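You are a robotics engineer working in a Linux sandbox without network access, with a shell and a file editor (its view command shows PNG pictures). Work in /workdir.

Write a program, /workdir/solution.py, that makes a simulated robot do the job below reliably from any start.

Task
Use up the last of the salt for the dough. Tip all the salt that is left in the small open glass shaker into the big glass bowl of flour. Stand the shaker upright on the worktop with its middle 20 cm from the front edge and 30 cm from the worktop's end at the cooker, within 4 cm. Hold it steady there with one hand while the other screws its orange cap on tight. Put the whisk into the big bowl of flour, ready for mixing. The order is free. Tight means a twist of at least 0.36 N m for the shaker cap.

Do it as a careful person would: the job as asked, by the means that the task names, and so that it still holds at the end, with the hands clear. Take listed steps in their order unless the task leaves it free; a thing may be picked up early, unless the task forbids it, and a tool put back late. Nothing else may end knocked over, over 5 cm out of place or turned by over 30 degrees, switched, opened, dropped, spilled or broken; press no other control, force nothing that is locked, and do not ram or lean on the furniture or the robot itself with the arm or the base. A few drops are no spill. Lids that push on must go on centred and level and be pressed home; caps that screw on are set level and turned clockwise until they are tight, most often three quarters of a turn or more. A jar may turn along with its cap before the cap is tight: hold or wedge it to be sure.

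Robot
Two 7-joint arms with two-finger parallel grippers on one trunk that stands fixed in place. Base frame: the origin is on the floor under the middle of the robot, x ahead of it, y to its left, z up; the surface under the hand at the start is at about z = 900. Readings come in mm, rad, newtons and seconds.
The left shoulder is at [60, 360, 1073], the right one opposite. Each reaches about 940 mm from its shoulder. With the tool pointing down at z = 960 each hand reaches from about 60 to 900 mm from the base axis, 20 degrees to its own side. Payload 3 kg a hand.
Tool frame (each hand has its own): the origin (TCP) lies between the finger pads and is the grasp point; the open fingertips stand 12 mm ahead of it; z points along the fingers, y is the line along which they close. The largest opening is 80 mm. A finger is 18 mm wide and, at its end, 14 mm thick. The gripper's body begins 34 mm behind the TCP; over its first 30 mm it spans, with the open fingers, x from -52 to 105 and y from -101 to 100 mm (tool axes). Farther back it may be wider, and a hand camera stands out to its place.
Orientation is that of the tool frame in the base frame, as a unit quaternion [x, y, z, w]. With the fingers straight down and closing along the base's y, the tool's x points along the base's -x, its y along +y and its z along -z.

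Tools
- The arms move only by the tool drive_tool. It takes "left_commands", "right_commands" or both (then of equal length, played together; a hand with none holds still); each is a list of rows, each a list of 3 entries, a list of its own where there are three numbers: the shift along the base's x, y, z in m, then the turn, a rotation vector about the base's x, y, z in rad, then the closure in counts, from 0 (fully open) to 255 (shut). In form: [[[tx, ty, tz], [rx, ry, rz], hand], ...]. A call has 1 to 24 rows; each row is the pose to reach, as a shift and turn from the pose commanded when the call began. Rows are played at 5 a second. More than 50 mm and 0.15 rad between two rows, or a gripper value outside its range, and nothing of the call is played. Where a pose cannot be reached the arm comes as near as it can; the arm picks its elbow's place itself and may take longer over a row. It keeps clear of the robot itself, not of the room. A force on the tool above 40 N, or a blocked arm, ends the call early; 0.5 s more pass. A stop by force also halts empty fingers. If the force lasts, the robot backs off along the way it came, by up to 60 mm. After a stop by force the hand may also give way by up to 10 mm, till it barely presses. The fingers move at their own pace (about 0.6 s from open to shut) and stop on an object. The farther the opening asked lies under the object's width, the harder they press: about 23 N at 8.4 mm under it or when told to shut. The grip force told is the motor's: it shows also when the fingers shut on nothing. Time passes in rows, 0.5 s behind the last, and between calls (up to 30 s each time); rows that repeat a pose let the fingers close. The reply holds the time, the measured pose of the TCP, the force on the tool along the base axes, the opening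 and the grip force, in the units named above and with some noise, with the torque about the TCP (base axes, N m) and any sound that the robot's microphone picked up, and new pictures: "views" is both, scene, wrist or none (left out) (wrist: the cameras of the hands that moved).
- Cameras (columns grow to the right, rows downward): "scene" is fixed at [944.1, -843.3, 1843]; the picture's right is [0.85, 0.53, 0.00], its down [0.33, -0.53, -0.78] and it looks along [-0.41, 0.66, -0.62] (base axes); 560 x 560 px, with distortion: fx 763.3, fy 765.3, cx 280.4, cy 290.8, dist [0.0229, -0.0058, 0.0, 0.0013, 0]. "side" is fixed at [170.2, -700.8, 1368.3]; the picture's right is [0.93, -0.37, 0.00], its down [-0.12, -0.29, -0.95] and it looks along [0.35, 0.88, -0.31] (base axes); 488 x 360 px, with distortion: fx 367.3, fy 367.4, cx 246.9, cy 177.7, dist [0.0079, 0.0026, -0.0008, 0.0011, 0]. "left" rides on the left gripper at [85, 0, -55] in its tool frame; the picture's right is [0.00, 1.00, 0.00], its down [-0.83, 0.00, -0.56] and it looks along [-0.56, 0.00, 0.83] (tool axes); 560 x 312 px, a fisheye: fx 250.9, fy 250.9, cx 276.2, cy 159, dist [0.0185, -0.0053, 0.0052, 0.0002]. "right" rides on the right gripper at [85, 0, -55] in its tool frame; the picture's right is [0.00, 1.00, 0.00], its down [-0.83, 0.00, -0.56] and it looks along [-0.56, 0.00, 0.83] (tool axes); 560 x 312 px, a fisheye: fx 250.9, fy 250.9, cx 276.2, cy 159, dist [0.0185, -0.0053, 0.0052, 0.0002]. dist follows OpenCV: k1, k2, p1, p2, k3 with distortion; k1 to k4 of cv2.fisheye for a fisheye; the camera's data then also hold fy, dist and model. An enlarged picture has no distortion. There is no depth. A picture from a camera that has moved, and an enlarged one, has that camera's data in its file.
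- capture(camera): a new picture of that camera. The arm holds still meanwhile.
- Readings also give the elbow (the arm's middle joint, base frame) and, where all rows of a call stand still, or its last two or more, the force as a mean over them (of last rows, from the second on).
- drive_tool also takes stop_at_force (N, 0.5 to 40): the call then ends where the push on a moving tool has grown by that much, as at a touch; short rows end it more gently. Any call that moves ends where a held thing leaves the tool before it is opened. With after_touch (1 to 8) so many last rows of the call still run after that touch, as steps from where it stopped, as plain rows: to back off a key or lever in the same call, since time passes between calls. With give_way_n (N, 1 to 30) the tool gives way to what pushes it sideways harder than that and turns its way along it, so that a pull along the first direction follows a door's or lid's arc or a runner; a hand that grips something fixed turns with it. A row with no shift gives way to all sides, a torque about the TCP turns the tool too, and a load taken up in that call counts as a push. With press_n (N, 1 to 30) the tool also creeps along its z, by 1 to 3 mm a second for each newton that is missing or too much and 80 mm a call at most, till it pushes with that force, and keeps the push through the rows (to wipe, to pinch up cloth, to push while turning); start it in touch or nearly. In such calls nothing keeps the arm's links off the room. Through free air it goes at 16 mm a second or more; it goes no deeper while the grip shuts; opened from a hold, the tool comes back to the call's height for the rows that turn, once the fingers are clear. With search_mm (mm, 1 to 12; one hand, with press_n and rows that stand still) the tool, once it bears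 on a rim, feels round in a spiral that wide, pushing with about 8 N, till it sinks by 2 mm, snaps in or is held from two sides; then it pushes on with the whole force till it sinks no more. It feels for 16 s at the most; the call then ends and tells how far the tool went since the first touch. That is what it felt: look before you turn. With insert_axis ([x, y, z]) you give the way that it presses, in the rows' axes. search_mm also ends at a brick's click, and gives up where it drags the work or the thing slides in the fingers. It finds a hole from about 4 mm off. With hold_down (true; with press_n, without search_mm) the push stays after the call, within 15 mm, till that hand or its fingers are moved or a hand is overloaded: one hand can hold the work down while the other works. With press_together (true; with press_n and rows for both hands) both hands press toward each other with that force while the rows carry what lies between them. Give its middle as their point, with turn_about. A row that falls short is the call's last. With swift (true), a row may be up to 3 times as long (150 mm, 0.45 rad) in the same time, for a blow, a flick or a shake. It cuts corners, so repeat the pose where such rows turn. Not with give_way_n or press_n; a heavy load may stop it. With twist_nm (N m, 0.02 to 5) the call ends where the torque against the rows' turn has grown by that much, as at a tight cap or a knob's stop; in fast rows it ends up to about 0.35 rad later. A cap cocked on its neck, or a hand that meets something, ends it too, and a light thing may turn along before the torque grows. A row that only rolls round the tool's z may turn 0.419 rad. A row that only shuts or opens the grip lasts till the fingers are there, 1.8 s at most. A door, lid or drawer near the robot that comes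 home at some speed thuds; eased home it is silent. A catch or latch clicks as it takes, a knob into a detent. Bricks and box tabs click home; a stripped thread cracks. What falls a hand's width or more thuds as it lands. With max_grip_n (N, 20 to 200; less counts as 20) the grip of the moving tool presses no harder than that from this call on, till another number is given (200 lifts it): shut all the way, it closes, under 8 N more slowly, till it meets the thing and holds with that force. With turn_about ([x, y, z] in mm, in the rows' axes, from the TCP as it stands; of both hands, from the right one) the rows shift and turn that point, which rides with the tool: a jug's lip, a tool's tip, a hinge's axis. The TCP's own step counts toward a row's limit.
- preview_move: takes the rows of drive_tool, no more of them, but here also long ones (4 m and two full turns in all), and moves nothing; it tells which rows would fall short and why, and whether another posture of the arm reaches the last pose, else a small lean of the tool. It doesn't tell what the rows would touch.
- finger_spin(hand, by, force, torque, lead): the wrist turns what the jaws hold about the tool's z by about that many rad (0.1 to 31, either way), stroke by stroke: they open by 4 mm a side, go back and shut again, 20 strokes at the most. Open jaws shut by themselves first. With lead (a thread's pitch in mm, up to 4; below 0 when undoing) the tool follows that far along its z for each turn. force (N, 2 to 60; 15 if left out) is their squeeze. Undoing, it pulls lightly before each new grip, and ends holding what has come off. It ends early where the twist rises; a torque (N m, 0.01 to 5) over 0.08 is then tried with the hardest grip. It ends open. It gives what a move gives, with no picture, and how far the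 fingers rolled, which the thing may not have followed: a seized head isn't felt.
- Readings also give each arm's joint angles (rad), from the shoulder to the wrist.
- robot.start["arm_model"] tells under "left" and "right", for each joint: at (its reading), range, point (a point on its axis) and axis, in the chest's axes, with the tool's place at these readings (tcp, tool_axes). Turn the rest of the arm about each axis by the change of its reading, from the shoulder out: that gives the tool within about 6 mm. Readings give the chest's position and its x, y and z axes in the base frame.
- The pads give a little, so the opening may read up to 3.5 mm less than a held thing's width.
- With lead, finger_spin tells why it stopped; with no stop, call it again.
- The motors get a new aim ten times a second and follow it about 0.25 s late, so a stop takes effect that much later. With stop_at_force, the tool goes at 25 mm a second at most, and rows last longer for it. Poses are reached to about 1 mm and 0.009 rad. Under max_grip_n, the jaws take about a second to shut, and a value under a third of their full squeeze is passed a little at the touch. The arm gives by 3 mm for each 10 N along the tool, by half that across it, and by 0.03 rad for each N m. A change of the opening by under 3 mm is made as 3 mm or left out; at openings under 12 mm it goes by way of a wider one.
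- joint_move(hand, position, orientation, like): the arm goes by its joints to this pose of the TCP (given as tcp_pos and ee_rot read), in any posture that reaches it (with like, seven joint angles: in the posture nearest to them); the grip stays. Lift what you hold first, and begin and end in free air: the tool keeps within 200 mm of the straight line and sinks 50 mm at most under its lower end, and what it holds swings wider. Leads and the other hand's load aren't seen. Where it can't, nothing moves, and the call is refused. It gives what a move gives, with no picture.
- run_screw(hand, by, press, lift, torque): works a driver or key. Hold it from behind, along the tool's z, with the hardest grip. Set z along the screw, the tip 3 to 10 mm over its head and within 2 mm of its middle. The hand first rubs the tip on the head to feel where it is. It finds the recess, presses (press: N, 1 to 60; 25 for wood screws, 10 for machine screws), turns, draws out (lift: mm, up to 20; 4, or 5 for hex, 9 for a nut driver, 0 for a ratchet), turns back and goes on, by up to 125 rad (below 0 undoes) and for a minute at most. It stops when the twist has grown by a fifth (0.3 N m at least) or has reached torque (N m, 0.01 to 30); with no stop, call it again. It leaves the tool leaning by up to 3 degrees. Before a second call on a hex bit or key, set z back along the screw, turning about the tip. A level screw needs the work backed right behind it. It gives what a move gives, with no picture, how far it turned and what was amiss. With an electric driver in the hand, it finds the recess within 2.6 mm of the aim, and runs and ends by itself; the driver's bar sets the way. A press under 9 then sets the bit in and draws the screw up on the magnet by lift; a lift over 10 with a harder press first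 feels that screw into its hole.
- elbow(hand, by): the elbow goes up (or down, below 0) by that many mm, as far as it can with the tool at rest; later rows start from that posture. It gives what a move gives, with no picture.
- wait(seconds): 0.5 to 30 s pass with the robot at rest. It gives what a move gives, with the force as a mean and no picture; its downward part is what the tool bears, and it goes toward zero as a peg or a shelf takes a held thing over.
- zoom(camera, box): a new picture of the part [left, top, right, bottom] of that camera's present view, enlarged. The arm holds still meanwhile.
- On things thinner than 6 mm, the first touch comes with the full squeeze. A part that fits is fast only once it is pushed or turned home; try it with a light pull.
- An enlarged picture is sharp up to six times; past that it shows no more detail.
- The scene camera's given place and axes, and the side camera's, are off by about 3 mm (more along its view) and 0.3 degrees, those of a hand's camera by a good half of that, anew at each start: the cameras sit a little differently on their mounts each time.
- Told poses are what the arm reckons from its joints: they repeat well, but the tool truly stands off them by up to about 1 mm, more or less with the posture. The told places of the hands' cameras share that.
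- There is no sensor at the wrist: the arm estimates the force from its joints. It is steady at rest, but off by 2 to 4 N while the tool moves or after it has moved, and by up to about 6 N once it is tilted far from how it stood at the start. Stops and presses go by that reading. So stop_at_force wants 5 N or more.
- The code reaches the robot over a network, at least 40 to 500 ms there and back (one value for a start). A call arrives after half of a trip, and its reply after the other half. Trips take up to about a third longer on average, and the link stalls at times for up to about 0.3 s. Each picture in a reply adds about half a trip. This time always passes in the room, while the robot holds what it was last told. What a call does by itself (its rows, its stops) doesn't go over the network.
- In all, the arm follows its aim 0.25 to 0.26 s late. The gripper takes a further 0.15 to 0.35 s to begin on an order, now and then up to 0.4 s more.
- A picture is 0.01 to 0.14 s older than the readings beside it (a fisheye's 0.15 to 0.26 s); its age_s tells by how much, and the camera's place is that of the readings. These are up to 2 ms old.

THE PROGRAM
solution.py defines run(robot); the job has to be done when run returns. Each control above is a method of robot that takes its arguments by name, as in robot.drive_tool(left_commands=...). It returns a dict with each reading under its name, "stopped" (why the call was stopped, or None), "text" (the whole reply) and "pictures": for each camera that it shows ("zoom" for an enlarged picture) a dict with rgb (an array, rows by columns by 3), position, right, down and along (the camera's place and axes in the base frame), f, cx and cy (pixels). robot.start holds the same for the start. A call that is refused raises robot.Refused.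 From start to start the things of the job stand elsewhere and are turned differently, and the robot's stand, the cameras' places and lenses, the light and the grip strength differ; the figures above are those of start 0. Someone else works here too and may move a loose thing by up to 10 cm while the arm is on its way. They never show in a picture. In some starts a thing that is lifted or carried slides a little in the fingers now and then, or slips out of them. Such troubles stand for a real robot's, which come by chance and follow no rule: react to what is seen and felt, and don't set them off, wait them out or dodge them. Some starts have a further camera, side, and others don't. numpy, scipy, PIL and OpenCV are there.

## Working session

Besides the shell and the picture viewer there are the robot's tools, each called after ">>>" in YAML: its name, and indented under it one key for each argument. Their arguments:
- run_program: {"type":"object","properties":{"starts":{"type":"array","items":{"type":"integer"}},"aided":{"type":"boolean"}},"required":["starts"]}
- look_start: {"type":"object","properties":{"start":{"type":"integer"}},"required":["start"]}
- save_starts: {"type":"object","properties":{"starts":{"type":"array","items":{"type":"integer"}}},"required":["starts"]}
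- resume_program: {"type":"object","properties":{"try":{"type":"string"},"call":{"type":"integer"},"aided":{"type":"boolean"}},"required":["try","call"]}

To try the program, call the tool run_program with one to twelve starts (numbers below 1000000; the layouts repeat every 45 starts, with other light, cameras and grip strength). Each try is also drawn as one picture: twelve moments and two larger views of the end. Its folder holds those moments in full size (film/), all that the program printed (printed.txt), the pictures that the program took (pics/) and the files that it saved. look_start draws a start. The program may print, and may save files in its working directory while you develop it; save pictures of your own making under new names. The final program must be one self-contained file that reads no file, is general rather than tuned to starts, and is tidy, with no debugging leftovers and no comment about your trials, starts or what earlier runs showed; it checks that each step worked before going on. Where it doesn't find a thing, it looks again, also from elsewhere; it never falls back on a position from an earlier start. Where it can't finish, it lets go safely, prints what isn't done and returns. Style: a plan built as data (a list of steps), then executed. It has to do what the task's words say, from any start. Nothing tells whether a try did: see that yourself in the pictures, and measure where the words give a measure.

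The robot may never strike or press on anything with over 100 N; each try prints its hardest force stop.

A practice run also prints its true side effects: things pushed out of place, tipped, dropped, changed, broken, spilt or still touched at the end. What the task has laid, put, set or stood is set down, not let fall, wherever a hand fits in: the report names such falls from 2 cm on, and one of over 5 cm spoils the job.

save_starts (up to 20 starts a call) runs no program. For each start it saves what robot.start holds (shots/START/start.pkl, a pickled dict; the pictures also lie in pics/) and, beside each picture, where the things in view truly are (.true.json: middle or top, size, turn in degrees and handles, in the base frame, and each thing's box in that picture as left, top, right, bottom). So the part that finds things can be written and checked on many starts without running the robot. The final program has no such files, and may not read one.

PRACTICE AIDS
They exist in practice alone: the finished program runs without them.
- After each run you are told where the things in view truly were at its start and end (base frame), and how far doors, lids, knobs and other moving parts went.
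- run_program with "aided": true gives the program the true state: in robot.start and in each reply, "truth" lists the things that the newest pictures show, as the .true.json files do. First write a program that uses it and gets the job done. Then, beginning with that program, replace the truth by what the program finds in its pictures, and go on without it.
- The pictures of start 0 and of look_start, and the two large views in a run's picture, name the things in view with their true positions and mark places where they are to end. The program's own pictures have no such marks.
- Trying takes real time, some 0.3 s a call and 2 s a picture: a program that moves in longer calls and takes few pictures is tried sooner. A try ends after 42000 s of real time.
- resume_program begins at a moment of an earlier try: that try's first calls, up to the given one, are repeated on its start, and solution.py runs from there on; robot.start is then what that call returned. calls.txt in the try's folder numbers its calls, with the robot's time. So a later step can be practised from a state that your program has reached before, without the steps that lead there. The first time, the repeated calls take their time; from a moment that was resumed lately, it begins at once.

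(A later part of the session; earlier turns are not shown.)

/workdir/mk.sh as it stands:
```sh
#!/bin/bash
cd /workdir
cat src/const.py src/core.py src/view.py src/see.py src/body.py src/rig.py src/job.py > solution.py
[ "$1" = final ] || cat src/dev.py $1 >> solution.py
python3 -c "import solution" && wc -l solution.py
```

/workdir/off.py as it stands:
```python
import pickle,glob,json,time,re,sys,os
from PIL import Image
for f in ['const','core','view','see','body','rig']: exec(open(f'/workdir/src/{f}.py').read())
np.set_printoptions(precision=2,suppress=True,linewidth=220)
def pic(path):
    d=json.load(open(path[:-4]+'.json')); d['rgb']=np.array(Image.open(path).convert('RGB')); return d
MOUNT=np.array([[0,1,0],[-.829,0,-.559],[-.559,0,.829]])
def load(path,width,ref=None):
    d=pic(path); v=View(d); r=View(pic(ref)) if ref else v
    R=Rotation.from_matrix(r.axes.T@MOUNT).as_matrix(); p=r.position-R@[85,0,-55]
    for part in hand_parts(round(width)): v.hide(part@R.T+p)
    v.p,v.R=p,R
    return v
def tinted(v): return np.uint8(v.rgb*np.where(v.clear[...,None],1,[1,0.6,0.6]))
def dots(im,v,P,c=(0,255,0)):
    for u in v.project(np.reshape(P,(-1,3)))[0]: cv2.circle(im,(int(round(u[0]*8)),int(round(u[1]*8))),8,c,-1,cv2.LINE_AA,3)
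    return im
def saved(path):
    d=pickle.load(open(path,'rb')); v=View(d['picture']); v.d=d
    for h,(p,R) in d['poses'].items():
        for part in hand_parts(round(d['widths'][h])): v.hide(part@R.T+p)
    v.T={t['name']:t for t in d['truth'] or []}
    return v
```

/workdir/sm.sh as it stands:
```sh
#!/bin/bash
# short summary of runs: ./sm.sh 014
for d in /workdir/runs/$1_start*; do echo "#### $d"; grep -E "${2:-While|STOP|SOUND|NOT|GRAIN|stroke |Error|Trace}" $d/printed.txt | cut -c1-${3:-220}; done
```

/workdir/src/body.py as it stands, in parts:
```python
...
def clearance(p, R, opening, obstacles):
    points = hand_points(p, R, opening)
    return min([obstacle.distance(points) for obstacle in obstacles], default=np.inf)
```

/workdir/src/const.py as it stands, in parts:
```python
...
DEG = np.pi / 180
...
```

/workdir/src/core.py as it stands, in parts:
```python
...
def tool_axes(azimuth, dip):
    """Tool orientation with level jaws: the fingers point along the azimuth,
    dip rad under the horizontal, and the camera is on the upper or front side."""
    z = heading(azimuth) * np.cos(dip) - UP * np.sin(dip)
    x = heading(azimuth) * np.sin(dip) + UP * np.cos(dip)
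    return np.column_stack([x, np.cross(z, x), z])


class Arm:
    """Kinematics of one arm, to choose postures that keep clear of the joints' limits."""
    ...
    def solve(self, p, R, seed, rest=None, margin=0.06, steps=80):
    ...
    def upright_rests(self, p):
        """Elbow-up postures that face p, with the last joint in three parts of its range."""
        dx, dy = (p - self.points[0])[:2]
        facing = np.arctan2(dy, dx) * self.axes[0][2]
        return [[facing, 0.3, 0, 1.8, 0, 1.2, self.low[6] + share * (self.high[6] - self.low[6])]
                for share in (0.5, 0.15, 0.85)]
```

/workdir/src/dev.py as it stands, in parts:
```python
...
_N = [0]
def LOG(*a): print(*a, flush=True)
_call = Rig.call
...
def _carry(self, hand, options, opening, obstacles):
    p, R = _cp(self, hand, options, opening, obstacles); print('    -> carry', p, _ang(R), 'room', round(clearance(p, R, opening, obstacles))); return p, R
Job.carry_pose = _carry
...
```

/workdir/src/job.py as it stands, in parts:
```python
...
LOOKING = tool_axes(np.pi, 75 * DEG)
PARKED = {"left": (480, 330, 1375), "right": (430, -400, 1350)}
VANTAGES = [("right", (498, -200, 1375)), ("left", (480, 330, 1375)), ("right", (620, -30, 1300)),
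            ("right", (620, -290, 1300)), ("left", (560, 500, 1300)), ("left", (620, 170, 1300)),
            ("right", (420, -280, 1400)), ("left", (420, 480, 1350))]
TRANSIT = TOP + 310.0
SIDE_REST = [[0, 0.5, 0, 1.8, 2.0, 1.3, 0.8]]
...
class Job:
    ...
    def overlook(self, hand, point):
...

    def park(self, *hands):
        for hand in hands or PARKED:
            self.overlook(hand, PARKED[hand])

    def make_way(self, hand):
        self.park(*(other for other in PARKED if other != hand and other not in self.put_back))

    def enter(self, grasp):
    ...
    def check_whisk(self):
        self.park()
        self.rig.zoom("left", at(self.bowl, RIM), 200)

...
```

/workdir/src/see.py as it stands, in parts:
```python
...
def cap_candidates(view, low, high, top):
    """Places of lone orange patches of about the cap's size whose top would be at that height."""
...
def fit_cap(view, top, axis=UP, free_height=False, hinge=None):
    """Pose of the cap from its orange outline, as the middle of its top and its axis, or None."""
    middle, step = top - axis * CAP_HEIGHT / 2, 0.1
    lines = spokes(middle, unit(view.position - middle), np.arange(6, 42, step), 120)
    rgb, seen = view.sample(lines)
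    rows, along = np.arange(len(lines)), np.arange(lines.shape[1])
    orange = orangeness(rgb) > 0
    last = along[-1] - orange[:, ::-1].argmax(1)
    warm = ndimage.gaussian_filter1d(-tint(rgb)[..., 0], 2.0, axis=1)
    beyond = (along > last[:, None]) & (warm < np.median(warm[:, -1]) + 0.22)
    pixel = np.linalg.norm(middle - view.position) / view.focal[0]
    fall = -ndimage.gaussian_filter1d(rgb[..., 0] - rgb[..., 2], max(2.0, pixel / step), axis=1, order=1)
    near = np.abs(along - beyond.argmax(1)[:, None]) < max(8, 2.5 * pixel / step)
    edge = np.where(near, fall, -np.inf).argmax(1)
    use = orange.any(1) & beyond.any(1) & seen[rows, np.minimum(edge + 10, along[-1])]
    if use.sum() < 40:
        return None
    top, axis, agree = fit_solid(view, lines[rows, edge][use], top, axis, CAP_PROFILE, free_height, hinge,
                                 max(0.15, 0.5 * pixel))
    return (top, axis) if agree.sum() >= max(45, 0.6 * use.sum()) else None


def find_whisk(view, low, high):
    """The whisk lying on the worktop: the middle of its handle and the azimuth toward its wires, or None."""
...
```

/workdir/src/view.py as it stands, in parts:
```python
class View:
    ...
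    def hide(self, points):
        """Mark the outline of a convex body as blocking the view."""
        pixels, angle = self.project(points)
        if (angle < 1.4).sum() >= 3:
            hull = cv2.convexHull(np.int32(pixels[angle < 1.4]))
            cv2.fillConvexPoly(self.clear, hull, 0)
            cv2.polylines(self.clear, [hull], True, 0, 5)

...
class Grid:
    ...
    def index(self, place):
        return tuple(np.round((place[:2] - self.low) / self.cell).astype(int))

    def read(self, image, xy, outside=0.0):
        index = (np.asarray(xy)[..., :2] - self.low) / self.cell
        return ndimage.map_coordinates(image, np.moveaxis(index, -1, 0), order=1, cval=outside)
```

```bash
cd /workdir && python3 - <<'EOF'
p='src/dev.py'; s=open(p).read()
s=s.replace("def LOG(*a): print(*a, flush=True)","""import builtins
def LOG(*a, **k):
    with open('log.txt', 'a') as f: builtins.print(*a, file=f)
def print(*a, **k):
    LOG(*a)
    if not str(a[0]).startswith(' ') and not str(a[0]).startswith('Done'): builtins.print(*a)""")
s=s.replace("round(clearance(p, R, opening, obstacles))","round(min(999, clearance(p, R, opening, obstacles)))")
open(p,'w').write(s)
EOF
./sm.sh 014; sed -i 's/printed.txt/log.txt/' sm.sh; sed -n '/== take_cap/,/While/p' runs/014_start1/printed.txt | cut -c1-170 | head -70; grep -E "\->|While" runs/014_start2/printed.txt | head -20 | cut -c1-170
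```

```text
#### /workdir/runs/014_start0
  [23] t34.1 drive_tool right n7 [552.2, -168.1, 974.7] F[-2.1, 0.6, 0.9] w43.4 stop_at_force=5 STOP stopped in row 6 (right hand): the force on the tool changed by as much as was asked; the commanded pose now lies on th
GRAIN before 13.094902038574219
  [46] t86.7 drive_tool right n7 [552.1, -167.6, 962.8] F[-4.7, 3.2, -1.0] w42.8 stop_at_force=5 STOP stopped in row 7 (right hand): the force on the tool changed by as much as was asked; the commanded pose now lies on t
GRAIN after 6.261348724365234
While trying to stand the shaker in its place and screw its cap on: the right hand did not reach its pose.
While trying to stand the shaker in its place and screw its cap on: the right hand did not reach its pose.
While trying to stand the shaker in its place and screw its cap on: the right hand did not reach its pose.
NOT done: stand the shaker in its place and screw its cap on.
#### /workdir/runs/014_start1
  [23] t34.9 drive_tool right n7 [601.0, -169.9, 971.0] F[1.3, 1.5, 2.6] w43.2 stop_at_force=5 STOP stopped in row 6 (right hand): the force on the tool changed by as much as was asked; the commanded pose now lies on the
GRAIN before 15.491962432861328
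  [46] t92.2 drive_tool right n7 [600.1, -170.5, 965.0] F[0.5, -2.2, 0.8] w42.4 stop_at_force=5 STOP stopped in row 7 (right hand): the force on the tool changed by as much as was asked; the commanded pose now lies on th
GRAIN after 4.069328308105469
While trying to stand the shaker in its place and screw its cap on: the right hand did not reach its pose.
While trying to stand the shaker in its place and screw its cap on: the right hand did not reach its pose.
While trying to stand the shaker in its place and screw its cap on: the right hand did not reach its pose.
While trying to put the whisk into the bowl: the whisk does not stay where it is seen.
NOT done: stand the shaker in its place and screw its cap on.
#### /workdir/runs/014_start2
While trying to tip the salt into the bowl: the right hand did not reach its pose.
While trying to tip the salt into the bowl: the right hand did not reach its pose.
While trying to tip the salt into the bowl: the right hand did not reach its pose.
Traceback (most recent call last):
OverflowError: cannot convert float infinity to integer
== take_cap
  [51] t100.2 drive_tool right n9 [649.8, -441.0, 1210.5] F[-0.1, 2.6, 0.3] w80.0 
  [52] t102.9 joint_move right n0 [497.8, -199.8, 1374.9] F[0.5, 2.0, 0.9] w80.0 
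  [53] tNone capture right
  [54] tNone zoom right
    -> sight_cap None
  [55] t105.7 drive_tool right n6 [572.8, -95.3, 1327.7] F[-0.4, 1.3, 1.5] w80.0 
While trying to stand the shaker in its place and screw its cap on: the right hand did not reach its pose.
== take_cap
  [61] t116.5 drive_tool right n6 [498.0, -199.8, 1375.4] F[1.3, 1.3, -0.6] w80.0 
  [62] tNone capture right
  [63] tNone zoom right
    -> sight_cap None
  [64] t119.3 drive_tool right n6 [573.8, -95.2, 1328.1] F[2.6, 1.1, 2.0] w80.0 
While trying to stand the shaker in its place and screw its cap on: the right hand did not reach its pose.
== take_cap
  [70] t130.1 drive_tool right n6 [498.0, -200.3, 1375.4] F[0.4, -0.5, 1.6] w80.0 
  [71] tNone capture right
  [72] tNone zoom right
    -> sight_cap None
  [73] t132.9 drive_tool right n6 [573.4, -94.9, 1327.2] F[0.4, 0.6, 2.4] w80.0 
While trying to stand the shaker in its place and screw its cap on: the right hand did not reach its pose.
    -> sight_corner (array([ 395., -402.,  900.]), np.float64(0.0))
    -> sight_bowl [494.1 159.4 900. ]
While trying to tip the salt into the bowl: the right hand did not reach its pose.
While trying to tip the salt into the bowl: the right hand did not reach its pose.
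While trying to tip the salt into the bowl: the right hand did not reach its pose.
    -> sight_whisk Sighting(point=array([435.1, 392.9, 914.5]), azimuth=np.float64(0.6551217970988299))
    -> choose whisk left [435.1 392.9 915. ] [-142.5   90. ] [-0.1 -0.6  0.   2.3  0.   1.4  0.6] room 5
    -> sight_whisk Sighting(point=array([440. , 397.4, 914.5]), azimuth=np.float64(0.6128799904618789))
    -> sight_whisk Sighting(point=array([441.3, 398.7, 914.5]), azimuth=np.float64(0.6129418226537985))
    p, R = _cp(self, hand, options, opening, obstacles); print('    -> carry', p, _ang(R), 'room', round(clearance(p, R, opening, obstacles))); return p, R
```

```bash
cd /workdir && sed -n '/== take_whisk/,/While/p' runs/014_start1/printed.txt | grep -E "sight_|While|capture" | cut -c1-150 | head -24; cat > t7.py <<'EOF'
from off import *
import off
fs=off.fit_solid
def spy(view,points,*a):
    r=fs(view,points,*a); spy.last=(points,r); print('n',len(points),'agree',r[2].sum(),r[0],r[1]); return r
off.fit_solid=spy
ims=[]
for f in ['runs/014_start1/v054.pkl']+[f for f in sorted(glob.glob('runs/014_start0/v05*.pkl'))[1:3]]:
    v=saved(f); print(f,v.rgb.shape,v.T.get('shaker cap'))
    c=np.array([480 if 'start1' in f else 430,-150,921.5])
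    cs=cap_candidates(v,c-55,c+55,921.5); print(cs,[fit_cap(v,k) for k in cs])
    im=tinted(v); ims.append(cv2.resize(im,(560,560)))
Image.fromarray(np.hstack(ims)).save('/tmp/m.png')
d=pickle.load(open('shots/0/start.pkl','rb'))
a=Arm(d['arm_model']['right'],d['chest position'],d['chest axes'])
for dip in (75,90,100):
  R=tool_axes(np.pi,dip*DEG)
  for z in (1220,1300,1375):
    o=[]
    for y in (-400,-200,-30,100):
        x=400
        while a.solve(np.array([x,y,z],float),R,a.upright_rests(np.array([x,y,z]))[0],np.array(a.upright_rests(np.array([x,y,z]))[0]),margin=0.12) is not None: x+=20
        o.append(x-20)
    print(dip,z,o)
EOF
python3 t7.py
```

```text
  [80] tNone capture left
    -> sight_whisk Sighting(point=array([508.2, 491.2, 914.5]), azimuth=np.float64(5.5785486216187365))
  [84] tNone capture left
    -> sight_whisk None
  [87] tNone capture left
    -> sight_whisk Sighting(point=array([508.1, 491.1, 914.5]), azimuth=np.float64(5.577314694101145))
  [91] tNone capture left
    -> sight_whisk None
  [94] tNone capture left
    -> sight_whisk Sighting(point=array([508.1, 491.2, 914.5]), azimuth=np.float64(5.577869175128809))
  [98] tNone capture left
    -> sight_whisk None
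  [101] tNone capture left
    -> sight_whisk None
  [103] tNone capture left
    -> sight_whisk Sighting(point=array([508.7, 490.9, 914.5]), azimuth=np.float64(5.590762025827793))
  [107] tNone capture left
    -> sight_whisk None
While trying to put the whisk into the bowl: the whisk does not stay where it is seen.
  [115] tNone capture left
    -> sight_whisk Sighting(point=array([508.3, 491.3, 914.5]), azimuth=np.float64(5.576510182276689))
  [119] tNone capture left
    -> sight_whisk Sighting(point=array([507.5, 491.6, 914.5]), azimuth=np.float64(5.576079340809966))
  [121] tNone capture left
runs/014_start1/v054.pkl (560, 560, 3) None
n 120 agree 60 [ 481.3  -152.56  921.5 ] [0. 0. 1.]
[array([ 482. , -152.5,  921.5])] [None]
runs/014_start0/v053.pkl (312, 560, 3) None
n 120 agree 120 [ 425.91 -150.55  921.5 ] [0. 0. 1.]
[array([ 426. , -149.5,  921.5])] [(array([ 425.91, -150.55,  921.5 ]), array([0., 0., 1.]))]
runs/014_start0/v054.pkl (560, 560, 3) None
n 120 agree 66 [ 427.12 -149.69  921.5 ] [0. 0. 1.]
[array([ 427.5, -148. ,  921.5])] [None]
75 1220 [700, 680, 620, 540]
75 1300 [640, 620, 560, 460]
75 1375 [580, 560, 480, 380]
90 1220 [760, 740, 680, 600]
90 1300 [720, 700, 620, 520]
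90 1375 [640, 620, 540, 440]
100 1220 [800, 800, 720, 640]
100 1300 [760, 740, 680, 580]
100 1375 [700, 680, 600, 480]
```

View /tmp/m.png

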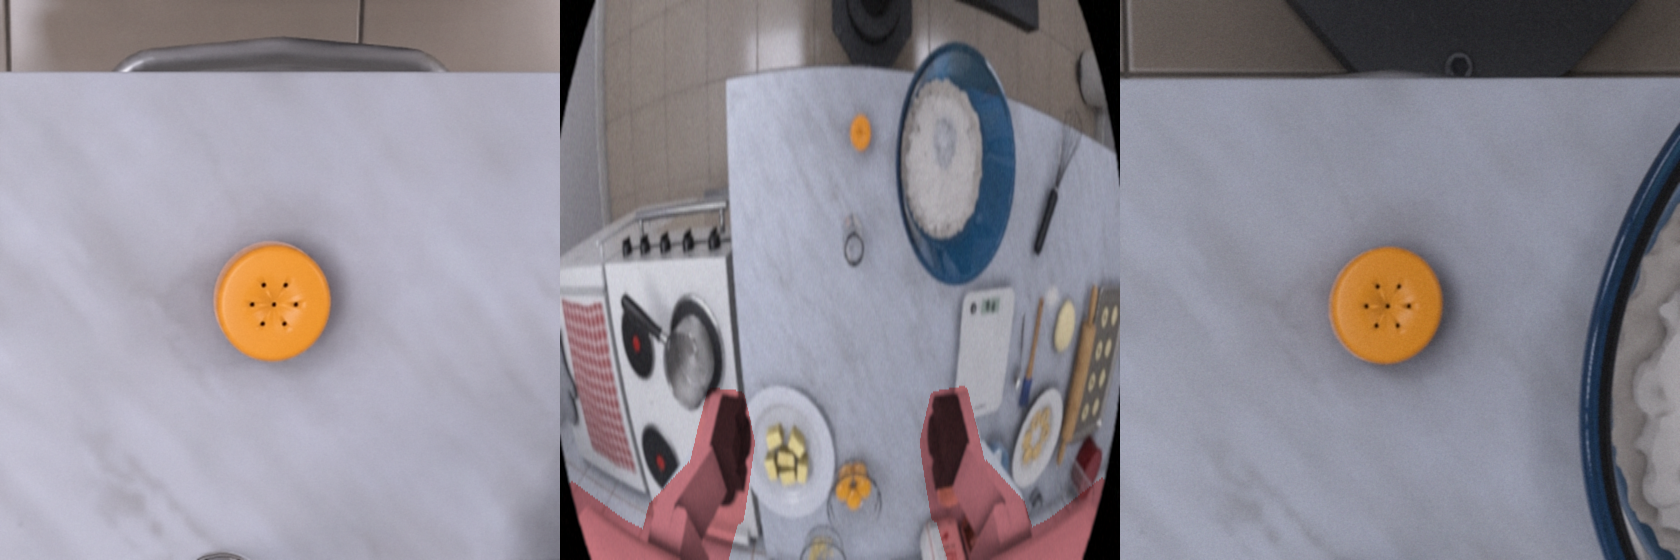

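```bash
cd /workdir && cat > t7.py <<'EOF'
from off import *
import off
ims=[]
for n in ('084','101','119'):
    view=saved(f'runs/014_start1/v{n}.pkl')
    fw=off.fit_whisk
    def spy(view,middle,angle):
        r=fw(view,middle,angle); print('   fit from',middle,np.degrees(angle),'->',r); return r
    off.fit_whisk=spy
    print(n,view.d['widths'],find_whisk(view,(380,360),(640,620))); off.fit_whisk=fw
    ims.append(tinted(view))
Image.fromarray(np.hstack(ims)).save('/tmp/m.png')
EOF
python3 t7.py
```

```text
084 {'left': 80.0, 'right': 80.0} None
101 {'left': 80.0, 'right': 80.0} None
   fit from [496.  500.  914.5] 138.0 -> (array([500.21, 497.87, 914.5 ]), np.float64(5.577005679554578))
119 {'left': 80.0, 'right': 80.0} (array([500.21, 497.87, 914.5 ]), np.float64(5.577005679554578))
```

View /tmp/m.png

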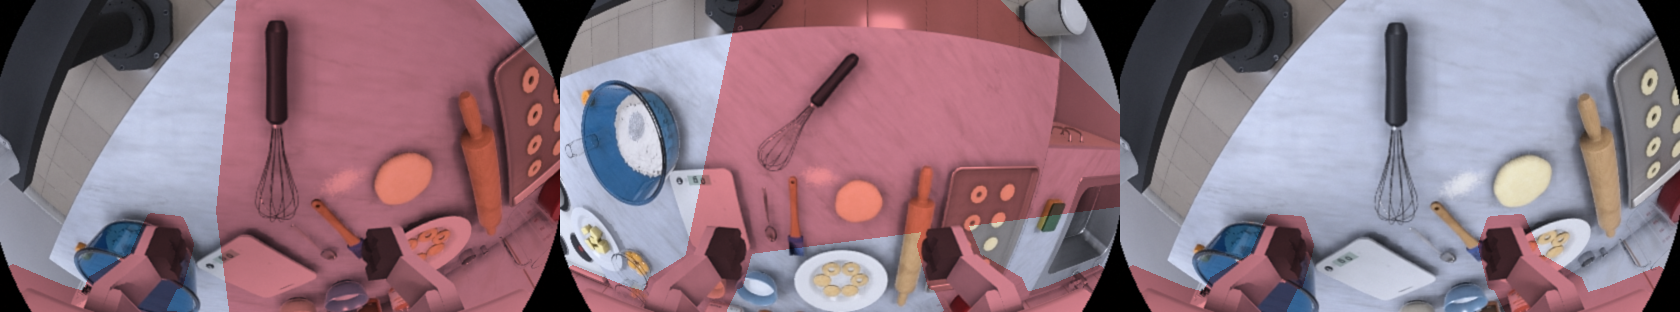

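```bash
cd /workdir && python3 - <<'EOF'
p='src/view.py'; s=open(p).read()
s=s.replace('''        if (angle < 1.4).sum() >= 3:
            hull = cv2.convexHull(np.int32(pixels[angle < 1.4]))''','''        ahead = (angle < 1.4) & (np.linalg.norm(points - self.position, axis=1) > 35)
        if ahead.sum() >= 3:
            hull = cv2.convexHull(np.int32(pixels[ahead]))''')
open(p,'w').write(s)
p='src/see.py'; s=open(p).read()
s=s.replace('''    pixel = np.linalg.norm(middle - view.position) / view.focal[0]
    fall''','''    distance = np.linalg.norm(middle - view.position)
    pixel = distance / view.focal[0]
    fall''').replace("max(0.15, 0.5 * pixel))","max(0.0015 * distance, 0.5 * pixel))")
open(p,'w').write(s)
p='src/job.py'; s=open(p).read()
a=s.index('VANTAGES ='); b=s.index('TRANSIT =')
s=s[:a]+'''VANTAGES = [("right", (498, -200, 1375)), ("right", (530, -40, 1290)), ("right", (620, -290, 1250)),
            ("right", (400, -280, 1375)), ("left", (480, 330, 1375)), ("left", (560, 500, 1300)),
            ("left", (570, 170, 1290)), ("left", (420, 480, 1350))]
'''+s[b:]
open(p,'w').write(s)
EOF
./mk.sh; python3 - <<'EOF'
import pickle,numpy as np,sys
sys.path.insert(0,'/workdir')
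from solution import *
d=pickle.load(open('/workdir/shots/0/start.pkl','rb'))
for h,p in VANTAGES+list(PARKED.items()):
    a=Arm(d['arm_model'][h],d['chest position'],d['chest axes']); p=np.array(p,float); r=np.array(a.upright_rests(p)[0])
    q=a.solve(p,LOOKING,r,r,margin=0.12); sys.stdout.write(f'{h} {p} {q}\n')
EOF
```

```text
1181 solution.py
right [ 498. -200. 1375.] [ 0.3  0.1 -0.   1.1  0.1  2.2  0.3]
right [ 530.  -40. 1290.] [ 0.6  0.3 -0.   1.1  0.2  2.   0.6]
right [ 620. -290. 1250.] [ 0.1  0.2 -0.   1.2  0.   1.9  0.1]
right [ 400. -280. 1375.] [ 0.2 -0.3 -0.   1.6  0.1  2.1  0.2]
left [ 480.  330. 1375.] [ 0.1 -0.1 -0.   1.3  0.   2.2  0.1]
left [ 560.  500. 1300.] [-0.3  0.1  0.   1.3 -0.1  2.  -0.3]
left [ 570.  170. 1290.] [ 0.3  0.2 -0.   1.2  0.1  2.   0.3]
left [ 420.  480. 1350.] [-0.3 -0.3  0.   1.6 -0.1  2.1 -0.3]
left [ 480.  330. 1375.] [ 0.1 -0.1 -0.   1.3  0.   2.2  0.1]
right [ 430. -400. 1350.] [-0.1 -0.3  0.   1.6 -0.   2.1 -0.1]
```

>>> run_program:
  starts: [1,0,2]
  aided: true

```text
start 1: the program ran to its end; ended at 167 s after 87 calls; force stops 0; side effects: salt shaker is still touched; salt shaker/cap is still touched; picture: runs/015_start1/film.png
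truly, at the start (base frame, mm): salt shaker middle [727.0, -159.0, 949.0], turned 73.0 degrees; glass mixing bowl middle [590.0, 70.0, 959.0], turned -90.0 degrees; worktop front top [525.0, 300.0, 900.0], turned -90.0 degrees; whisk middle [559.0, 451.0, 922.0], turned -40.0 degrees
truly, at the end (base frame, mm): salt shaker middle [602.0, -167.0, 949.0], turned 76.0 degrees; glass mixing bowl middle [590.0, 70.0, 959.0], turned -90.0 degrees; worktop front top [525.0, 300.0, 900.0], turned -90.0 degrees; whisk middle [559.0, 451.0, 922.0], turned -40.0 degrees; shaker cap middle [477.0, -140.0, 1367.0], turned -84.0 degrees; top baking unit drawer middle [634.0, -138.0, 771.0], slid to 0.0 (shut 0.0, open 475.0); second baking unit drawer middle [634.0, -138.0, 629.0], slid to 0.0 (shut 0.0, open 475.0); kitchen scale tare button middle [702.0, 146.0, 919.0], slid to -0.0 (shut 0.0, open 2.0); butter chunk middle [912.0, -305.0, 921.0]; butter chunk middle [907.0, -367.0, 920.0]; butter chunk middle [965.0, -295.0, 922.0]; butter chunk middle [947.0, -340.0, 917.0]; egg yolk middle [989.0, -173.0, 912.0]; butter plate middle [950.0, -341.0, 912.0], turned -90.0 degrees; yolk bowl middle [1012.0, -152.0, 933.0], turned -20.0 degrees; kitchen scale middle [785.0, 205.0, 909.0], turned -87.0 degrees
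truly, parts that move: kitchen scale tare button slides from 0 (shut) to 2 (open) mm: -0 at the start, -0 to -0 on the way, -0 at the end; top baking unit drawer slides from 0 (shut) to 475 (open) mm: 0 at the start, 0 to 0 on the way, 0 at the end; second baking unit drawer slides from 0 (shut) to 475 (open) mm: 0 at the start, 0 to 0 on the way, 0 at the end; cooker front left knob turns from 180 (shut) to 0 (open) degrees: 180 at the start, 180 to 180 on the way, 180 at the end
While trying to stand the shaker in its place and screw its cap on: the left hand cannot bring its load to its place.
While letting go: the left hand did not reach its pose.
While trying to stand the shaker in its place and screw its cap on: joint_move was refused (it found no way there; nothing moved).
While letting go: the left hand did not reach its pose.
While trying to stand the shaker in its place and screw its cap on: joint_move was refused (it found no way there; nothing moved).
While letting go: the left hand did not reach its pose.
While trying to put the whisk into the bowl: joint_move was refused (it found no way there; nothing moved).
While letting go: the left hand did not reach its pose.
While trying to put the whisk into the bowl: joint_move was refused (it found no way there; nothing moved).
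While letting go: the left hand did not reach its pose.
While trying to put the whisk into the bowl: joint_move was refused (it found no way there; nothing moved).
While letting go: the left hand did not reach its pose.
NOT done: stand the shaker in its place and screw its cap on.
NOT done: put the whisk into the bowl.

start 0: the program ran to its end; ended at 151 s after 87 calls; force stops 0; side effects: salt shaker is still touched; salt shaker/cap is still touched; picture: runs/015_start0/film.png
truly, at the start (base frame, mm): salt shaker middle [738.0, -44.0, 949.0], turned -180.0 degrees; glass mixing bowl middle [454.0, 34.0, 959.0], turned 171.0 degrees; worktop front top [475.0, 300.0, 900.0], turned -90.0 degrees; whisk middle [445.0, 413.0, 922.0], turned 154.0 degrees; kitchen scale tare button middle [652.0, 146.0, 919.0], slid to -0.0 (shut 0.0, open 2.0)
truly, at the end (base frame, mm): salt shaker middle [554.0, -164.0, 949.0], turned 170.0 degrees; glass mixing bowl middle [454.0, 34.0, 959.0], turned 171.0 degrees; worktop front top [475.0, 300.0, 900.0], turned -90.0 degrees; whisk middle [445.0, 413.0, 922.0], turned 154.0 degrees; shaker cap middle [430.0, -129.0, 1364.0], turned -91.0 degrees; top baking unit drawer middle [584.0, -138.0, 771.0], slid to 0.0 (shut 0.0, open 475.0); kitchen scale tare button middle [652.0, 146.0, 919.0], slid to -0.0 (shut 0.0, open 2.0); second baking unit drawer middle [584.0, -138.0, 629.0], slid to 0.0 (shut 0.0, open 475.0); butter chunk middle [862.0, -305.0, 921.0]; butter chunk middle [857.0, -367.0, 920.0]; egg yolk middle [934.0, -136.0, 912.0]; butter chunk middle [915.0, -295.0, 922.0]; butter chunk middle [897.0, -340.0, 917.0]; egg yolk middle [939.0, -173.0, 912.0]; butter plate middle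 [900.0, -341.0, 912.0], turned -90.0 degrees; yolk bowl middle [962.0, -152.0, 933.0], turned -20.0 degrees
truly, parts that move: kitchen scale tare button slides from 0 (shut) to 2 (open) mm: -0 at the start, -0 to -0 on the way, -0 at the end; top baking unit drawer slides from 0 (shut) to 475 (open) mm: 0 at the start, 0 to 0 on the way, 0 at the end; second baking unit drawer slides from 0 (shut) to 475 (open) mm: 0 at the start, 0 to 0 on the way, 0 at the end; cooker front left knob turns from 180 (shut) to 0 (open) degrees: 180 at the start, 180 to 180 on the way, 180 at the end
While trying to stand the shaker in its place and screw its cap on: the left hand cannot bring its load to its place.
While letting go: the left hand did not reach its pose.
While trying to stand the shaker in its place and screw its cap on: joint_move was refused (it found no way there; nothing moved).
While letting go: the left hand did not reach its pose.
While trying to stand the shaker in its place and screw its cap on: joint_move was refused (it found no way there; nothing moved).
While letting go: the left hand did not reach its pose.
While trying to put the whisk into the bowl: joint_move was refused (it found no way there; nothing moved).
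While letting go: the left hand did not reach its pose.
While trying to put the whisk into the bowl: joint_move was refused (it found no way there; nothing moved).
While letting go: the left hand did not reach its pose.
While trying to put the whisk into the bowl: joint_move was refused (it found no way there; nothing moved).
While letting go: the left hand did not reach its pose.
NOT done: stand the shaker in its place and screw its cap on.
NOT done: put the whisk into the bowl.

start 2: the program ran to its end; ended at 230 s after 112 calls; force stops 0; side effects: salt shaker is still touched; salt shaker/cap is still touched; picture: runs/015_start2/film.png
truly, at the start (base frame, mm): salt shaker middle [703.0, 35.0, 949.0], turned -103.0 degrees; glass mixing bowl middle [494.0, 160.0, 959.0], turned 178.0 degrees; worktop front top [525.0, 350.0, 900.0], turned -90.0 degrees; whisk middle [491.0, 435.0, 922.0], turned 35.0 degrees; shaker cap middle [480.0, -100.0, 911.0], turned -90.0 degrees
truly, at the end (base frame, mm): salt shaker middle [594.0, -102.0, 950.0], turned -95.0 degrees; glass mixing bowl middle [494.0, 160.0, 959.0], turned 178.0 degrees; worktop front top [525.0, 350.0, 900.0], turned -90.0 degrees; whisk middle [491.0, 435.0, 922.0], turned 35.0 degrees; shaker cap middle [481.0, -106.0, 936.0], turned -91.0 degrees; top baking unit drawer middle [634.0, -88.0, 771.0], slid to 0.0 (shut 0.0, open 475.0); kitchen scale tare button middle [702.0, 195.0, 919.0], slid to -0.0 (shut 0.0, open 2.0); butter chunk middle [912.0, -256.0, 921.0]; butter chunk middle [907.0, -317.0, 920.0]; butter chunk middle [965.0, -245.0, 922.0]; butter chunk middle [947.0, -291.0, 917.0]; butter plate middle [950.0, -291.0, 912.0], turned -90.0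 degrees; kitchen scale middle [785.0, 255.0, 909.0], turned -87.0 degrees; yolk bowl middle [1012.0, -102.0, 933.0], turned -20.0 degrees; butter chunk middle [985.0, -288.0, 917.0]; butter chunk middle [967.0, -334.0, 918.0]
truly, parts that move: kitchen scale tare button slides from 0 (shut) to 2 (open) mm: -0 at the start, -0 to -0 on the way, -0 at the end; top baking unit drawer slides from 0 (shut) to 475 (open) mm: 0 at the start, 0 to 0 on the way, 0 at the end; cooker front left knob turns from 180 (shut) to 0 (open) degrees: 180 at the start, 180 to 180 on the way, 180 at the end
While trying to tip the salt into the bowl: the right hand was stopped: stopped in row 4 (right hand): the held thing left the tool; the commanded pose is now the measured one.
While trying to stand the shaker in its place and screw its cap on: the left hand cannot bring its load to its place.
While letting go: the left hand did not reach its pose.
While trying to stand the shaker in its place and screw its cap on: the left hand did not reach its pose.
While letting go: the left hand did not reach its pose.
While trying to stand the shaker in its place and screw its cap on: the left hand did not reach its pose.
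While letting go: the left hand did not reach its pose.
While trying to put the whisk into the bowl: the left hand did not reach its pose.
While letting go: the left hand did not reach its pose.
While trying to put the whisk into the bowl: the left hand did not reach its pose.
While letting go: the left hand did not reach its pose.
While trying to put the whisk into the bowl: the left hand did not reach its pose.
While letting go: the left hand did not reach its pose.
NOT done: stand the shaker in its place and screw its cap on.
NOT done: put the whisk into the bowl.
```

```bash
cd /workdir && sed -n '/== take_cap/,/While letting/p' runs/015_start1/log.txt | cut -c1-160 | sed -n '8,50p'; echo; sed -n '/== bring_shaker/,/== pour/p' runs/015_start2/log.txt | cut -c1-190 | head -60
```

```text
  [55] t105.9 drive_tool right n6 [429.7, -399.9, 1349.8] F[0.8, 1.8, 1.6] w79.6 
  [56] t109.1 joint_move left n0 [402.3, -181.1, 1210.2] F[-0.4, 0.2, -1.2] w80.0 
  [57] t110.5 drive_tool left n3 [402.2, -181.5, 1210.2] F[-0.7, 0.0, -0.6] w80.0 
  [58] t112.8 drive_tool left n7 [481.7, -152.2, 1056.1] F[-0.3, 0.2, -0.7] w80.0 
  [59] tNone zoom left
    -> sight_cap Sighting(point=array([ 477.5, -148.4,  921.5]), azimuth=0.0)
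  [60] t114.8 drive_tool left n4 [477.7, -148.3, 962.3] F[0.7, -0.6, 0.1] w80.0 
  [61] tNone zoom left
    -> sight_cap Sighting(point=array([ 477.6, -148.3,  921.5]), azimuth=0.0)
  [62] t117.0 drive_tool left n3 [477.9, -148.3, 962.2] F[-0.6, 0.2, 1.1] w58.0 
  [63] t119.9 drive_tool left n11 [477.2, -148.9, 916.7] F[-0.9, 0.1, -1.1] w58.0 stop_at_force=7
  [64] t122.2 drive_tool left n3 [477.2, -148.9, 916.9] F[-0.8, 0.0, -1.1] w41.6 
  [65] tNone zoom left
        TRUE shaker cap ([479.0, -149.0, 911.0], 0, -90.0)
    -> cap_in_hand (array([ 2. , -2. , -3.5]), array([ 0.4, -0. , -0.9]))
  [66] t125.4 drive_tool left n10 [477.4, -149.3, 1088.0] F[0.5, 0.1, -0.1] w41.6 
== hold_shaker
    -> choose shaker right [ 602.4 -169.9  957. ] [100.   4.] [-0.2  0.4 -0.2  1.6  1.3  2.1  1.1] room 95
  [67] t127.6 drive_tool left n7 [397.7, -178.2, 1209.7] F[0.6, 1.3, -0.3] w41.6 
  [68] t130.8 joint_move left n0 [480.0, 330.5, 1375.5] F[-0.7, -0.6, -0.2] w41.2 
  [69] t133.6 joint_move right n0 [637.0, -366.4, 1210.1] F[-0.2, 0.4, 0.6] w79.6 
  [70] t135.0 drive_tool right n3 [636.9, -366.3, 1210.2] F[-0.2, 0.4, 0.6] w79.6 
  [71] t137.2 drive_tool right n7 [615.9, -244.0, 1057.0] F[0.7, 2.4, 1.0] w79.6 
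  [72] tNone zoom right
        TRUE shaker cap ([479.0, 330.0, 1369.0], 7, 76.0)
    -> sight_shaker Sighting(point=array([ 602.4, -170.3,  998. ]), azimuth=0.0)
  [73] t139.2 drive_tool right n4 [615.3, -243.9, 981.4] F[-0.4, 1.3, 1.5] w79.6 
  [74] t144.4 drive_tool right n22 [601.9, -170.4, 956.6] F[2.2, -0.8, 0.8] w79.6 stop_at_force=9
  [75] t146.9 drive_tool right n3 [601.8, -170.5, 956.7] F[2.4, -0.7, 1.0] w42.6 
== set_cap
While trying to stand the shaker in its place and screw its cap on: the left hand cannot bring its load to its place.
  [76] t152.6 drive_tool left n24 [480.2, 329.4, 1374.6] F[0.0, -0.5, 0.4] w41.2 
  [77] t158.2 drive_tool left n24 [476.9, -138.7, 1374.4] F[0.2, 0.4, -0.5] w41.2 
While letting go: the left hand did not reach its pose.
== take_cap
While trying to stand the shaker in its place and screw its cap on: joint_move was refused (it found no way there; nothing moved).
  [78] t160.0 drive_tool left n4 [475.9, -139.2, 1374.6] F[-0.1, 0.3, 0.5] w41.2 
While letting go: the left hand did not reach its pose.
== take_cap
While trying to stand the shaker in its place and screw its cap on: joint_move was refused (it found no way there; nothing moved).
  [79] t161.9 drive_tool left n4 [476.4, -139.9, 1373.7] F[-0.3, 0.8, -0.7] w41.2 
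While letting go: the left hand did not reach its pose.

== bring_shaker
  [8] t8.1 drive_tool right n9 [529.7, -39.6, 1289.9] F[2.0, -1.7, 0.8] w80.0 
  [9] tNone capture right
  [10] tNone zoom right
    -> sight_shaker Sighting(point=array([698.3,  34. , 998. ]), azimuth=0.0)
    -> choose shaker left [698.3  34.  970. ] [-30.  90.] [ 0.5  0.7  0.   0.7 -0.   1.8 -3.2] room 57
  [11] t11.8 drive_tool right n9 [430.4, -400.6, 1350.3] F[1.3, 0.2, 0.3] w80.0 
  [12] t16.9 joint_move left n0 [698.5, 34.0, 1210.3] F[-0.9, -0.7, 1.1] w80.0 
  [13] t18.2 drive_tool left n3 [698.1, 33.8, 1210.1] F[-0.9, -0.2, 0.2] w80.0 
  [14] t19.8 drive_tool left n5 [699.0, 33.8, 1100.1] F[0.2, 0.1, 0.1] w80.0 
  [15] tNone zoom left
    -> sight_shaker Sighting(point=array([703.3,  35.7, 998. ]), azimuth=0.0)
  [16] t21.4 drive_tool left n4 [703.2, 36.4, 1025.1] F[0.1, -0.2, -0.1] w80.0 
  [17] tNone zoom left
    -> sight_shaker Sighting(point=array([701.8,  36.1, 998. ]), azimuth=0.0)
  [18] t23.1 drive_tool left n3 [703.1, 36.3, 1025.2] F[0.2, -0.2, 0.1] w69.9 
  [19] t26.3 drive_tool left n13 [701.5, 35.5, 969.5] F[0.1, -0.5, 0.4] w69.9 stop_at_force=7
  [20] t28.1 drive_tool left n3 [701.2, 35.6, 969.4] F[-0.9, -0.6, 1.1] w42.1 
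    -> carry [ 595.  -101.   969.4] [-29.9  89.8] room 77
  [21] t29.6 drive_tool left n4 [701.8, 36.1, 1009.8] F[-0.3, -0.7, -1.1] w42.1 
  [22] t32.8 drive_tool left n13 [595.4, -101.1, 1009.0] F[-1.1, -0.3, -1.5] w42.1 
  [23] t34.0 drive_tool left n3 [594.2, -101.0, 981.2] F[-0.4, -0.4, -0.6] w42.1 
  [24] t36.0 drive_tool left n7 [595.4, -101.3, 969.4] F[0.1, -0.3, 4.2] w42.1 stop_at_force=5
  [25] t38.2 drive_tool left n3 [595.5, -101.2, 969.4] F[0.0, -0.4, -0.4] w70.2 
  [26] t39.8 drive_tool left n5 [594.6, -100.7, 1075.9] F[-0.5, -0.5, 1.0] w70.2 
== take_shaker
    -> choose shaker right [ 595. -101.  963.] [100.   8.] [-0.1  0.3 -0.2  1.7  1.3  1.9  1.1] room 131
  [27] t41.7 drive_tool left n6 [594.3, -100.1, 1209.9] F[-0.8, -1.4, 0.6] w70.2 
  [28] t46.5 joint_move left n0 [480.4, 330.1, 1374.7] F[-0.6, -0.3, -0.8] w70.2 
  [29] t49.1 joint_move right n0 [629.8, -295.9, 1209.8] F[2.4, -0.9, 1.5] w80.0 
  [30] t50.3 drive_tool right n3 [629.5, -295.8, 1210.1] F[2.6, -0.9, 1.4] w80.0 
  [31] t52.3 drive_tool right n7 [607.5, -175.2, 1063.1] F[3.0, -1.9, 0.0] w80.0 
  [32] tNone zoom right
        TRUE salt shaker ([597.0, -102.0, 949.0], 0, -103.0)
    -> sight_shaker Sighting(point=array([ 595.9, -100.2,  998. ]), azimuth=0.0)
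  [33] tNone zoom right
GRAIN before 16.621112823486328
  [34] t54.1 drive_tool right n4 [609.3, -173.5, 987.3] F[2.7, -1.9, 1.8] w80.0 
  [35] t58.9 drive_tool right n21 [595.9, -100.6, 963.2] F[3.6, -4.3, -0.1] w80.0 stop_at_force=9
  [36] t60.7 drive_tool right n3 [595.9, -100.6, 963.2] F[3.8, -4.2, -0.2] w43.0 
== pour
== bring_shaker
== take_shaker
    -> choose shaker right [ 595.9 -100.2  963. ] [100.   8.] [-0.1  0.3 -0.2  1.7  1.3  1.9  1.1] room 130
  [45] t76.2 joint_move right n0 [630.4, -294.6, 1209.4] F[3.0, -1.7, 1.6] w80.0 
  [46] t77.5 drive_tool right n3 [630.3, -295.0, 1209.8] F[3.2, -1.7, 1.4] w80.0 
  [47] t79.5 drive_tool right n7 [608.5, -174.2, 1063.1] F[3.0, -1.9, 0.5] w80.0 
  [48] tNone zoom right
        TRUE salt shaker ([596.0, -103.0, 949.0], 0, -101.0)
    -> sight_shaker Sighting(point=array([ 594.9, -100.8,  998. ]), azimuth=0.0)
  [49] tNone zoom right
GRAIN before 17.899513244628906
  [50] t81.2 drive_tool right n4 [608.6, -174.3, 988.1] F[2.4, -0.8, 0.8] w80.0 
  [51] t86.2 drive_tool right n22 [594.8, -100.9, 962.8] F[3.2, -2.9, 1.5] w80.0 stop_at_force=9
  [52] t88.0 drive_tool right n3 [594.9, -100.9, 962.9] F[2.9, -3.0, 1.3] w42.8 
== pour
== bring_shaker
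== take_cap
  [69] t125.5 drive_tool right n9 [642.4, -370.1, 1210.0] F[3.7, -1.5, 0.9] w80.0 
  [70] t127.8 joint_move right n0 [529.8, -39.6, 1290.0] F[1.8, -0.4, 0.0] w80.0 
```

```bash
cd /workdir && grep -A16 -m1 '== pour' runs/015_start2/log.txt | cut -c1-260; sed -n '/\[52\]/,/\[68\]/p' runs/015_start2/log.txt | cut -c1-200;  sed -n '/== take_cap/,/While letting/p' runs/015_start2/log.txt | grep -v -E "drive_tool.*w(79|80)" | cut -c1-160 | head -32
```

```text
== pour
  [37] tNone zoom right
        TRUE salt shaker ([596.0, -102.0, 949.0], 0, -103.0)
    -> ring_in_hand (array([35.8, -1. , -6. ]), array([ 1. ,  0. , -0.2]))
  [38] t62.3 drive_tool right n10 [595.5, -100.5, 1038.4] F[3.3, -1.5, 0.8] w3.5  STOP stopped in row 4 (right hand): the held thing left the tool; the commanded pose is now the measured one
While trying to tip the salt into the bowl: the right hand was stopped: stopped in row 4 (right hand): the held thing left the tool; the commanded pose is now the measured one.
  [39] t63.9 drive_tool left n3 [480.0, 330.0, 1374.8] F[-0.8, 0.0, -0.1] w80.0 
  [40] t65.1 drive_tool left n3 [480.0, 330.0, 1374.8] F[-0.8, 0.2, -0.1] w80.0 
  [41] t66.9 drive_tool right n3 [595.7, -100.4, 1038.6] F[3.3, -1.5, 1.0] w55.0 
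  [42] t69.5 drive_tool right n10 [628.7, -295.8, 1209.9] F[3.8, -1.3, -0.1] w55.0 
  [43] t72.2 joint_move right n0 [429.9, -400.1, 1350.5] F[2.5, -0.5, 0.0] w55.0 
  [44] t73.6 drive_tool right n3 [429.9, -400.3, 1350.4] F[2.3, -0.2, -0.1] w80.0 
== bring_shaker
== take_shaker
    -> choose shaker right [ 595.9 -100.2  963. ] [100.   8.] [-0.1  0.3 -0.2  1.7  1.3  1.9  1.1] room 130
  [45] t76.2 joint_move right n0 [630.4, -294.6, 1209.4] F[3.0, -1.7, 1.6] w80.0 
  [46] t77.5 drive_tool right n3 [630.3, -295.0, 1209.8] F[3.2, -1.7, 1.4] w80.0 
  [52] t88.0 drive_tool right n3 [594.9, -100.9, 962.9] F[2.9, -3.0, 1.3] w42.8 
== pour
  [53] tNone zoom right
        TRUE salt shaker ([595.0, -103.0, 949.0], 0, -101.0)
    -> ring_in_hand (array([36.1, -1. , -6.3]), array([ 1. , -0. , -0.2]))
  [54] t90.9 drive_tool right n10 [594.4, -101.1, 1140.4] F[3.6, -1.4, -1.8] w42.8 
  [55] t93.8 drive_tool right n12 [525.3, 152.0, 1139.8] F[3.2, -1.7, -0.5] w42.8 
  [56] tNone capture left
        TRUE salt shaker ([526.0, 150.0, 1126.0], 4, -126.0)
    -> sight_bowl [494.6 159.  900. ]
  [57] t99.5 drive_tool right n24 [525.1, 150.9, 1139.3] F[2.1, -1.4, -0.1] w42.8 
  [58] t103.2 drive_tool right n15 [525.6, 151.9, 1140.7] F[3.1, 0.3, 1.6] w42.8 
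  [59] t105.3 wait 
  [60] t110.5 drive_tool right n23 [525.0, 151.6, 1140.1] F[2.1, -1.5, -0.1] w42.1 
== stand_shaker
  [61] tNone zoom right
        TRUE salt shaker ([525.0, 152.0, 1126.0], 4, -121.0)
    -> ring_in_hand (array([36.2, -0.6, -4.7]), array([ 1. , -0. , -0.2]))
  [62] t113.6 drive_tool right n12 [594.9, -101.9, 1139.5] F[4.6, -0.9, -0.5] w42.1 
  [63] t116.6 drive_tool right n12 [595.6, -100.7, 975.1] F[3.5, -1.3, 0.4] w42.1 
  [64] t118.5 drive_tool right n7 [594.8, -100.7, 963.2] F[3.0, -0.2, 1.1] w42.1 stop_at_force=5 STOP stopped in row 6 (right hand): the force on the tool changed by as much as was asked; the commande
  [65] t120.1 drive_tool right n3 [594.8, -100.7, 963.2] F[2.9, -0.5, 0.9] w80.0 
  [66] t122.7 drive_tool right n10 [607.7, -175.1, 1063.4] F[2.7, -1.0, 0.2] w80.0 
== check_empty
  [67] tNone zoom right
        TRUE salt shaker ([595.0, -101.0, 949.0], 0, -96.0)
    -> sight_shaker Sighting(point=array([593.9, -98.5, 998. ]), azimuth=0.0)
  [68] tNone zoom right
== take_cap
  [70] t127.8 joint_move right n0 [529.8, -39.6, 1290.0] F[1.8, -0.4, 0.0] w80.0 
  [71] tNone capture right
  [72] tNone zoom right
    -> sight_cap Sighting(point=array([ 476.8, -100.3,  921.5]), azimuth=0.0)
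    -> choose cap left [ 476.8 -100.3  916.7] [35. 65.] [ 1.1  0.2  0.   1.5 -0.4  1.5 -1.4] room 40
  [74] t133.6 joint_move left n0 [407.6, -149.1, 1210.3] F[0.5, -1.6, 1.0] w80.0 
  [77] tNone zoom left
    -> sight_cap Sighting(point=array([479.8, -99.8, 921.5]), azimuth=0.0)
  [79] tNone zoom left
    -> sight_cap Sighting(point=array([ 480. , -100.2,  921.5]), azimuth=0.0)
  [80] t140.3 drive_tool left n3 [479.4, -99.6, 961.6] F[0.6, -1.3, 0.0] w58.0 
  [81] t142.9 drive_tool left n10 [480.0, -100.8, 916.7] F[-0.5, -0.8, 0.8] w58.0 stop_at_force=7
  [82] t145.1 drive_tool left n3 [480.0, -100.7, 916.7] F[-0.4, -0.8, 0.7] w41.4 
  [83] tNone zoom left
        TRUE shaker cap ([480.0, -101.0, 911.0], 0, -90.0)
    -> cap_in_hand (array([ 1.6,  0.4, -3.7]), array([ 0.4,  0. , -0.9]))
  [84] t147.8 drive_tool left n10 [480.4, -99.8, 1088.4] F[-0.6, -1.2, 0.9] w41.4 
== hold_shaker
    -> choose shaker right [593.9 -98.5 957. ] [100.   4.] [-0.1  0.3 -0.2  1.7  1.3  2.   1.1] room 128
  [85] t149.9 drive_tool left n7 [412.1, -147.6, 1209.7] F[0.0, -2.4, 1.5] w41.4 
  [86] t152.7 joint_move left n0 [479.7, 330.2, 1374.7] F[0.0, -0.4, 0.8] w41.4 
  [87] t155.4 joint_move right n0 [629.0, -295.2, 1209.8] F[2.6, -0.2, 1.0] w80.0 
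  [90] tNone zoom right
        TRUE shaker cap ([480.0, 330.0, 1369.0], 10, 55.0)
    -> sight_shaker Sighting(point=array([593.7, -99.1, 998. ]), azimuth=0.0)
  [93] t167.2 drive_tool right n3 [594.4, -99.1, 957.3] F[4.4, -2.3, 1.9] w42.1 
== set_cap
While trying to stand the shaker in its place and screw its cap on: the left hand cannot bring its load to its place.
  [94] t172.9 drive_tool left n24 [479.7, 308.6, 1375.0] F[0.1, -2.2, 0.8] w41.4 
  [95] t177.7 drive_tool left n20 [480.6, -100.7, 1374.1] F[0.2, -0.8, 0.4] w41.4 
  [96] t183.1 drive_tool left n24 [480.0, -101.1, 1018.1] F[-0.4, -1.7, 1.4] w41.4 
```

```bash
cd /workdir && python3 - <<'EOF'
p='src/job.py'; s=open(p).read()
s=s.replace('''    def park(self, *hands):
        for hand in hands or PARKED:
            self.overlook(hand, PARKED[hand])

    def make_way(self, hand):
        self.park(*(other for other in PARKED if other != hand and other not in self.put_back))
''','''    def park(self, hand):
        self.overlook(hand, PARKED[hand])

    def make_way(self, hand):
        """Park the other hand, unless it holds something."""
        other = "left" if hand == "right" else "right"
        if other not in self.put_back:
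            self.park(other)
''')
s=s.replace("        self.park()\n","        self.park('right'); self.park('left')\n")
open(p,'w').write(s)
EOF
./mk.sh
```

```text
1183 solution.py
```

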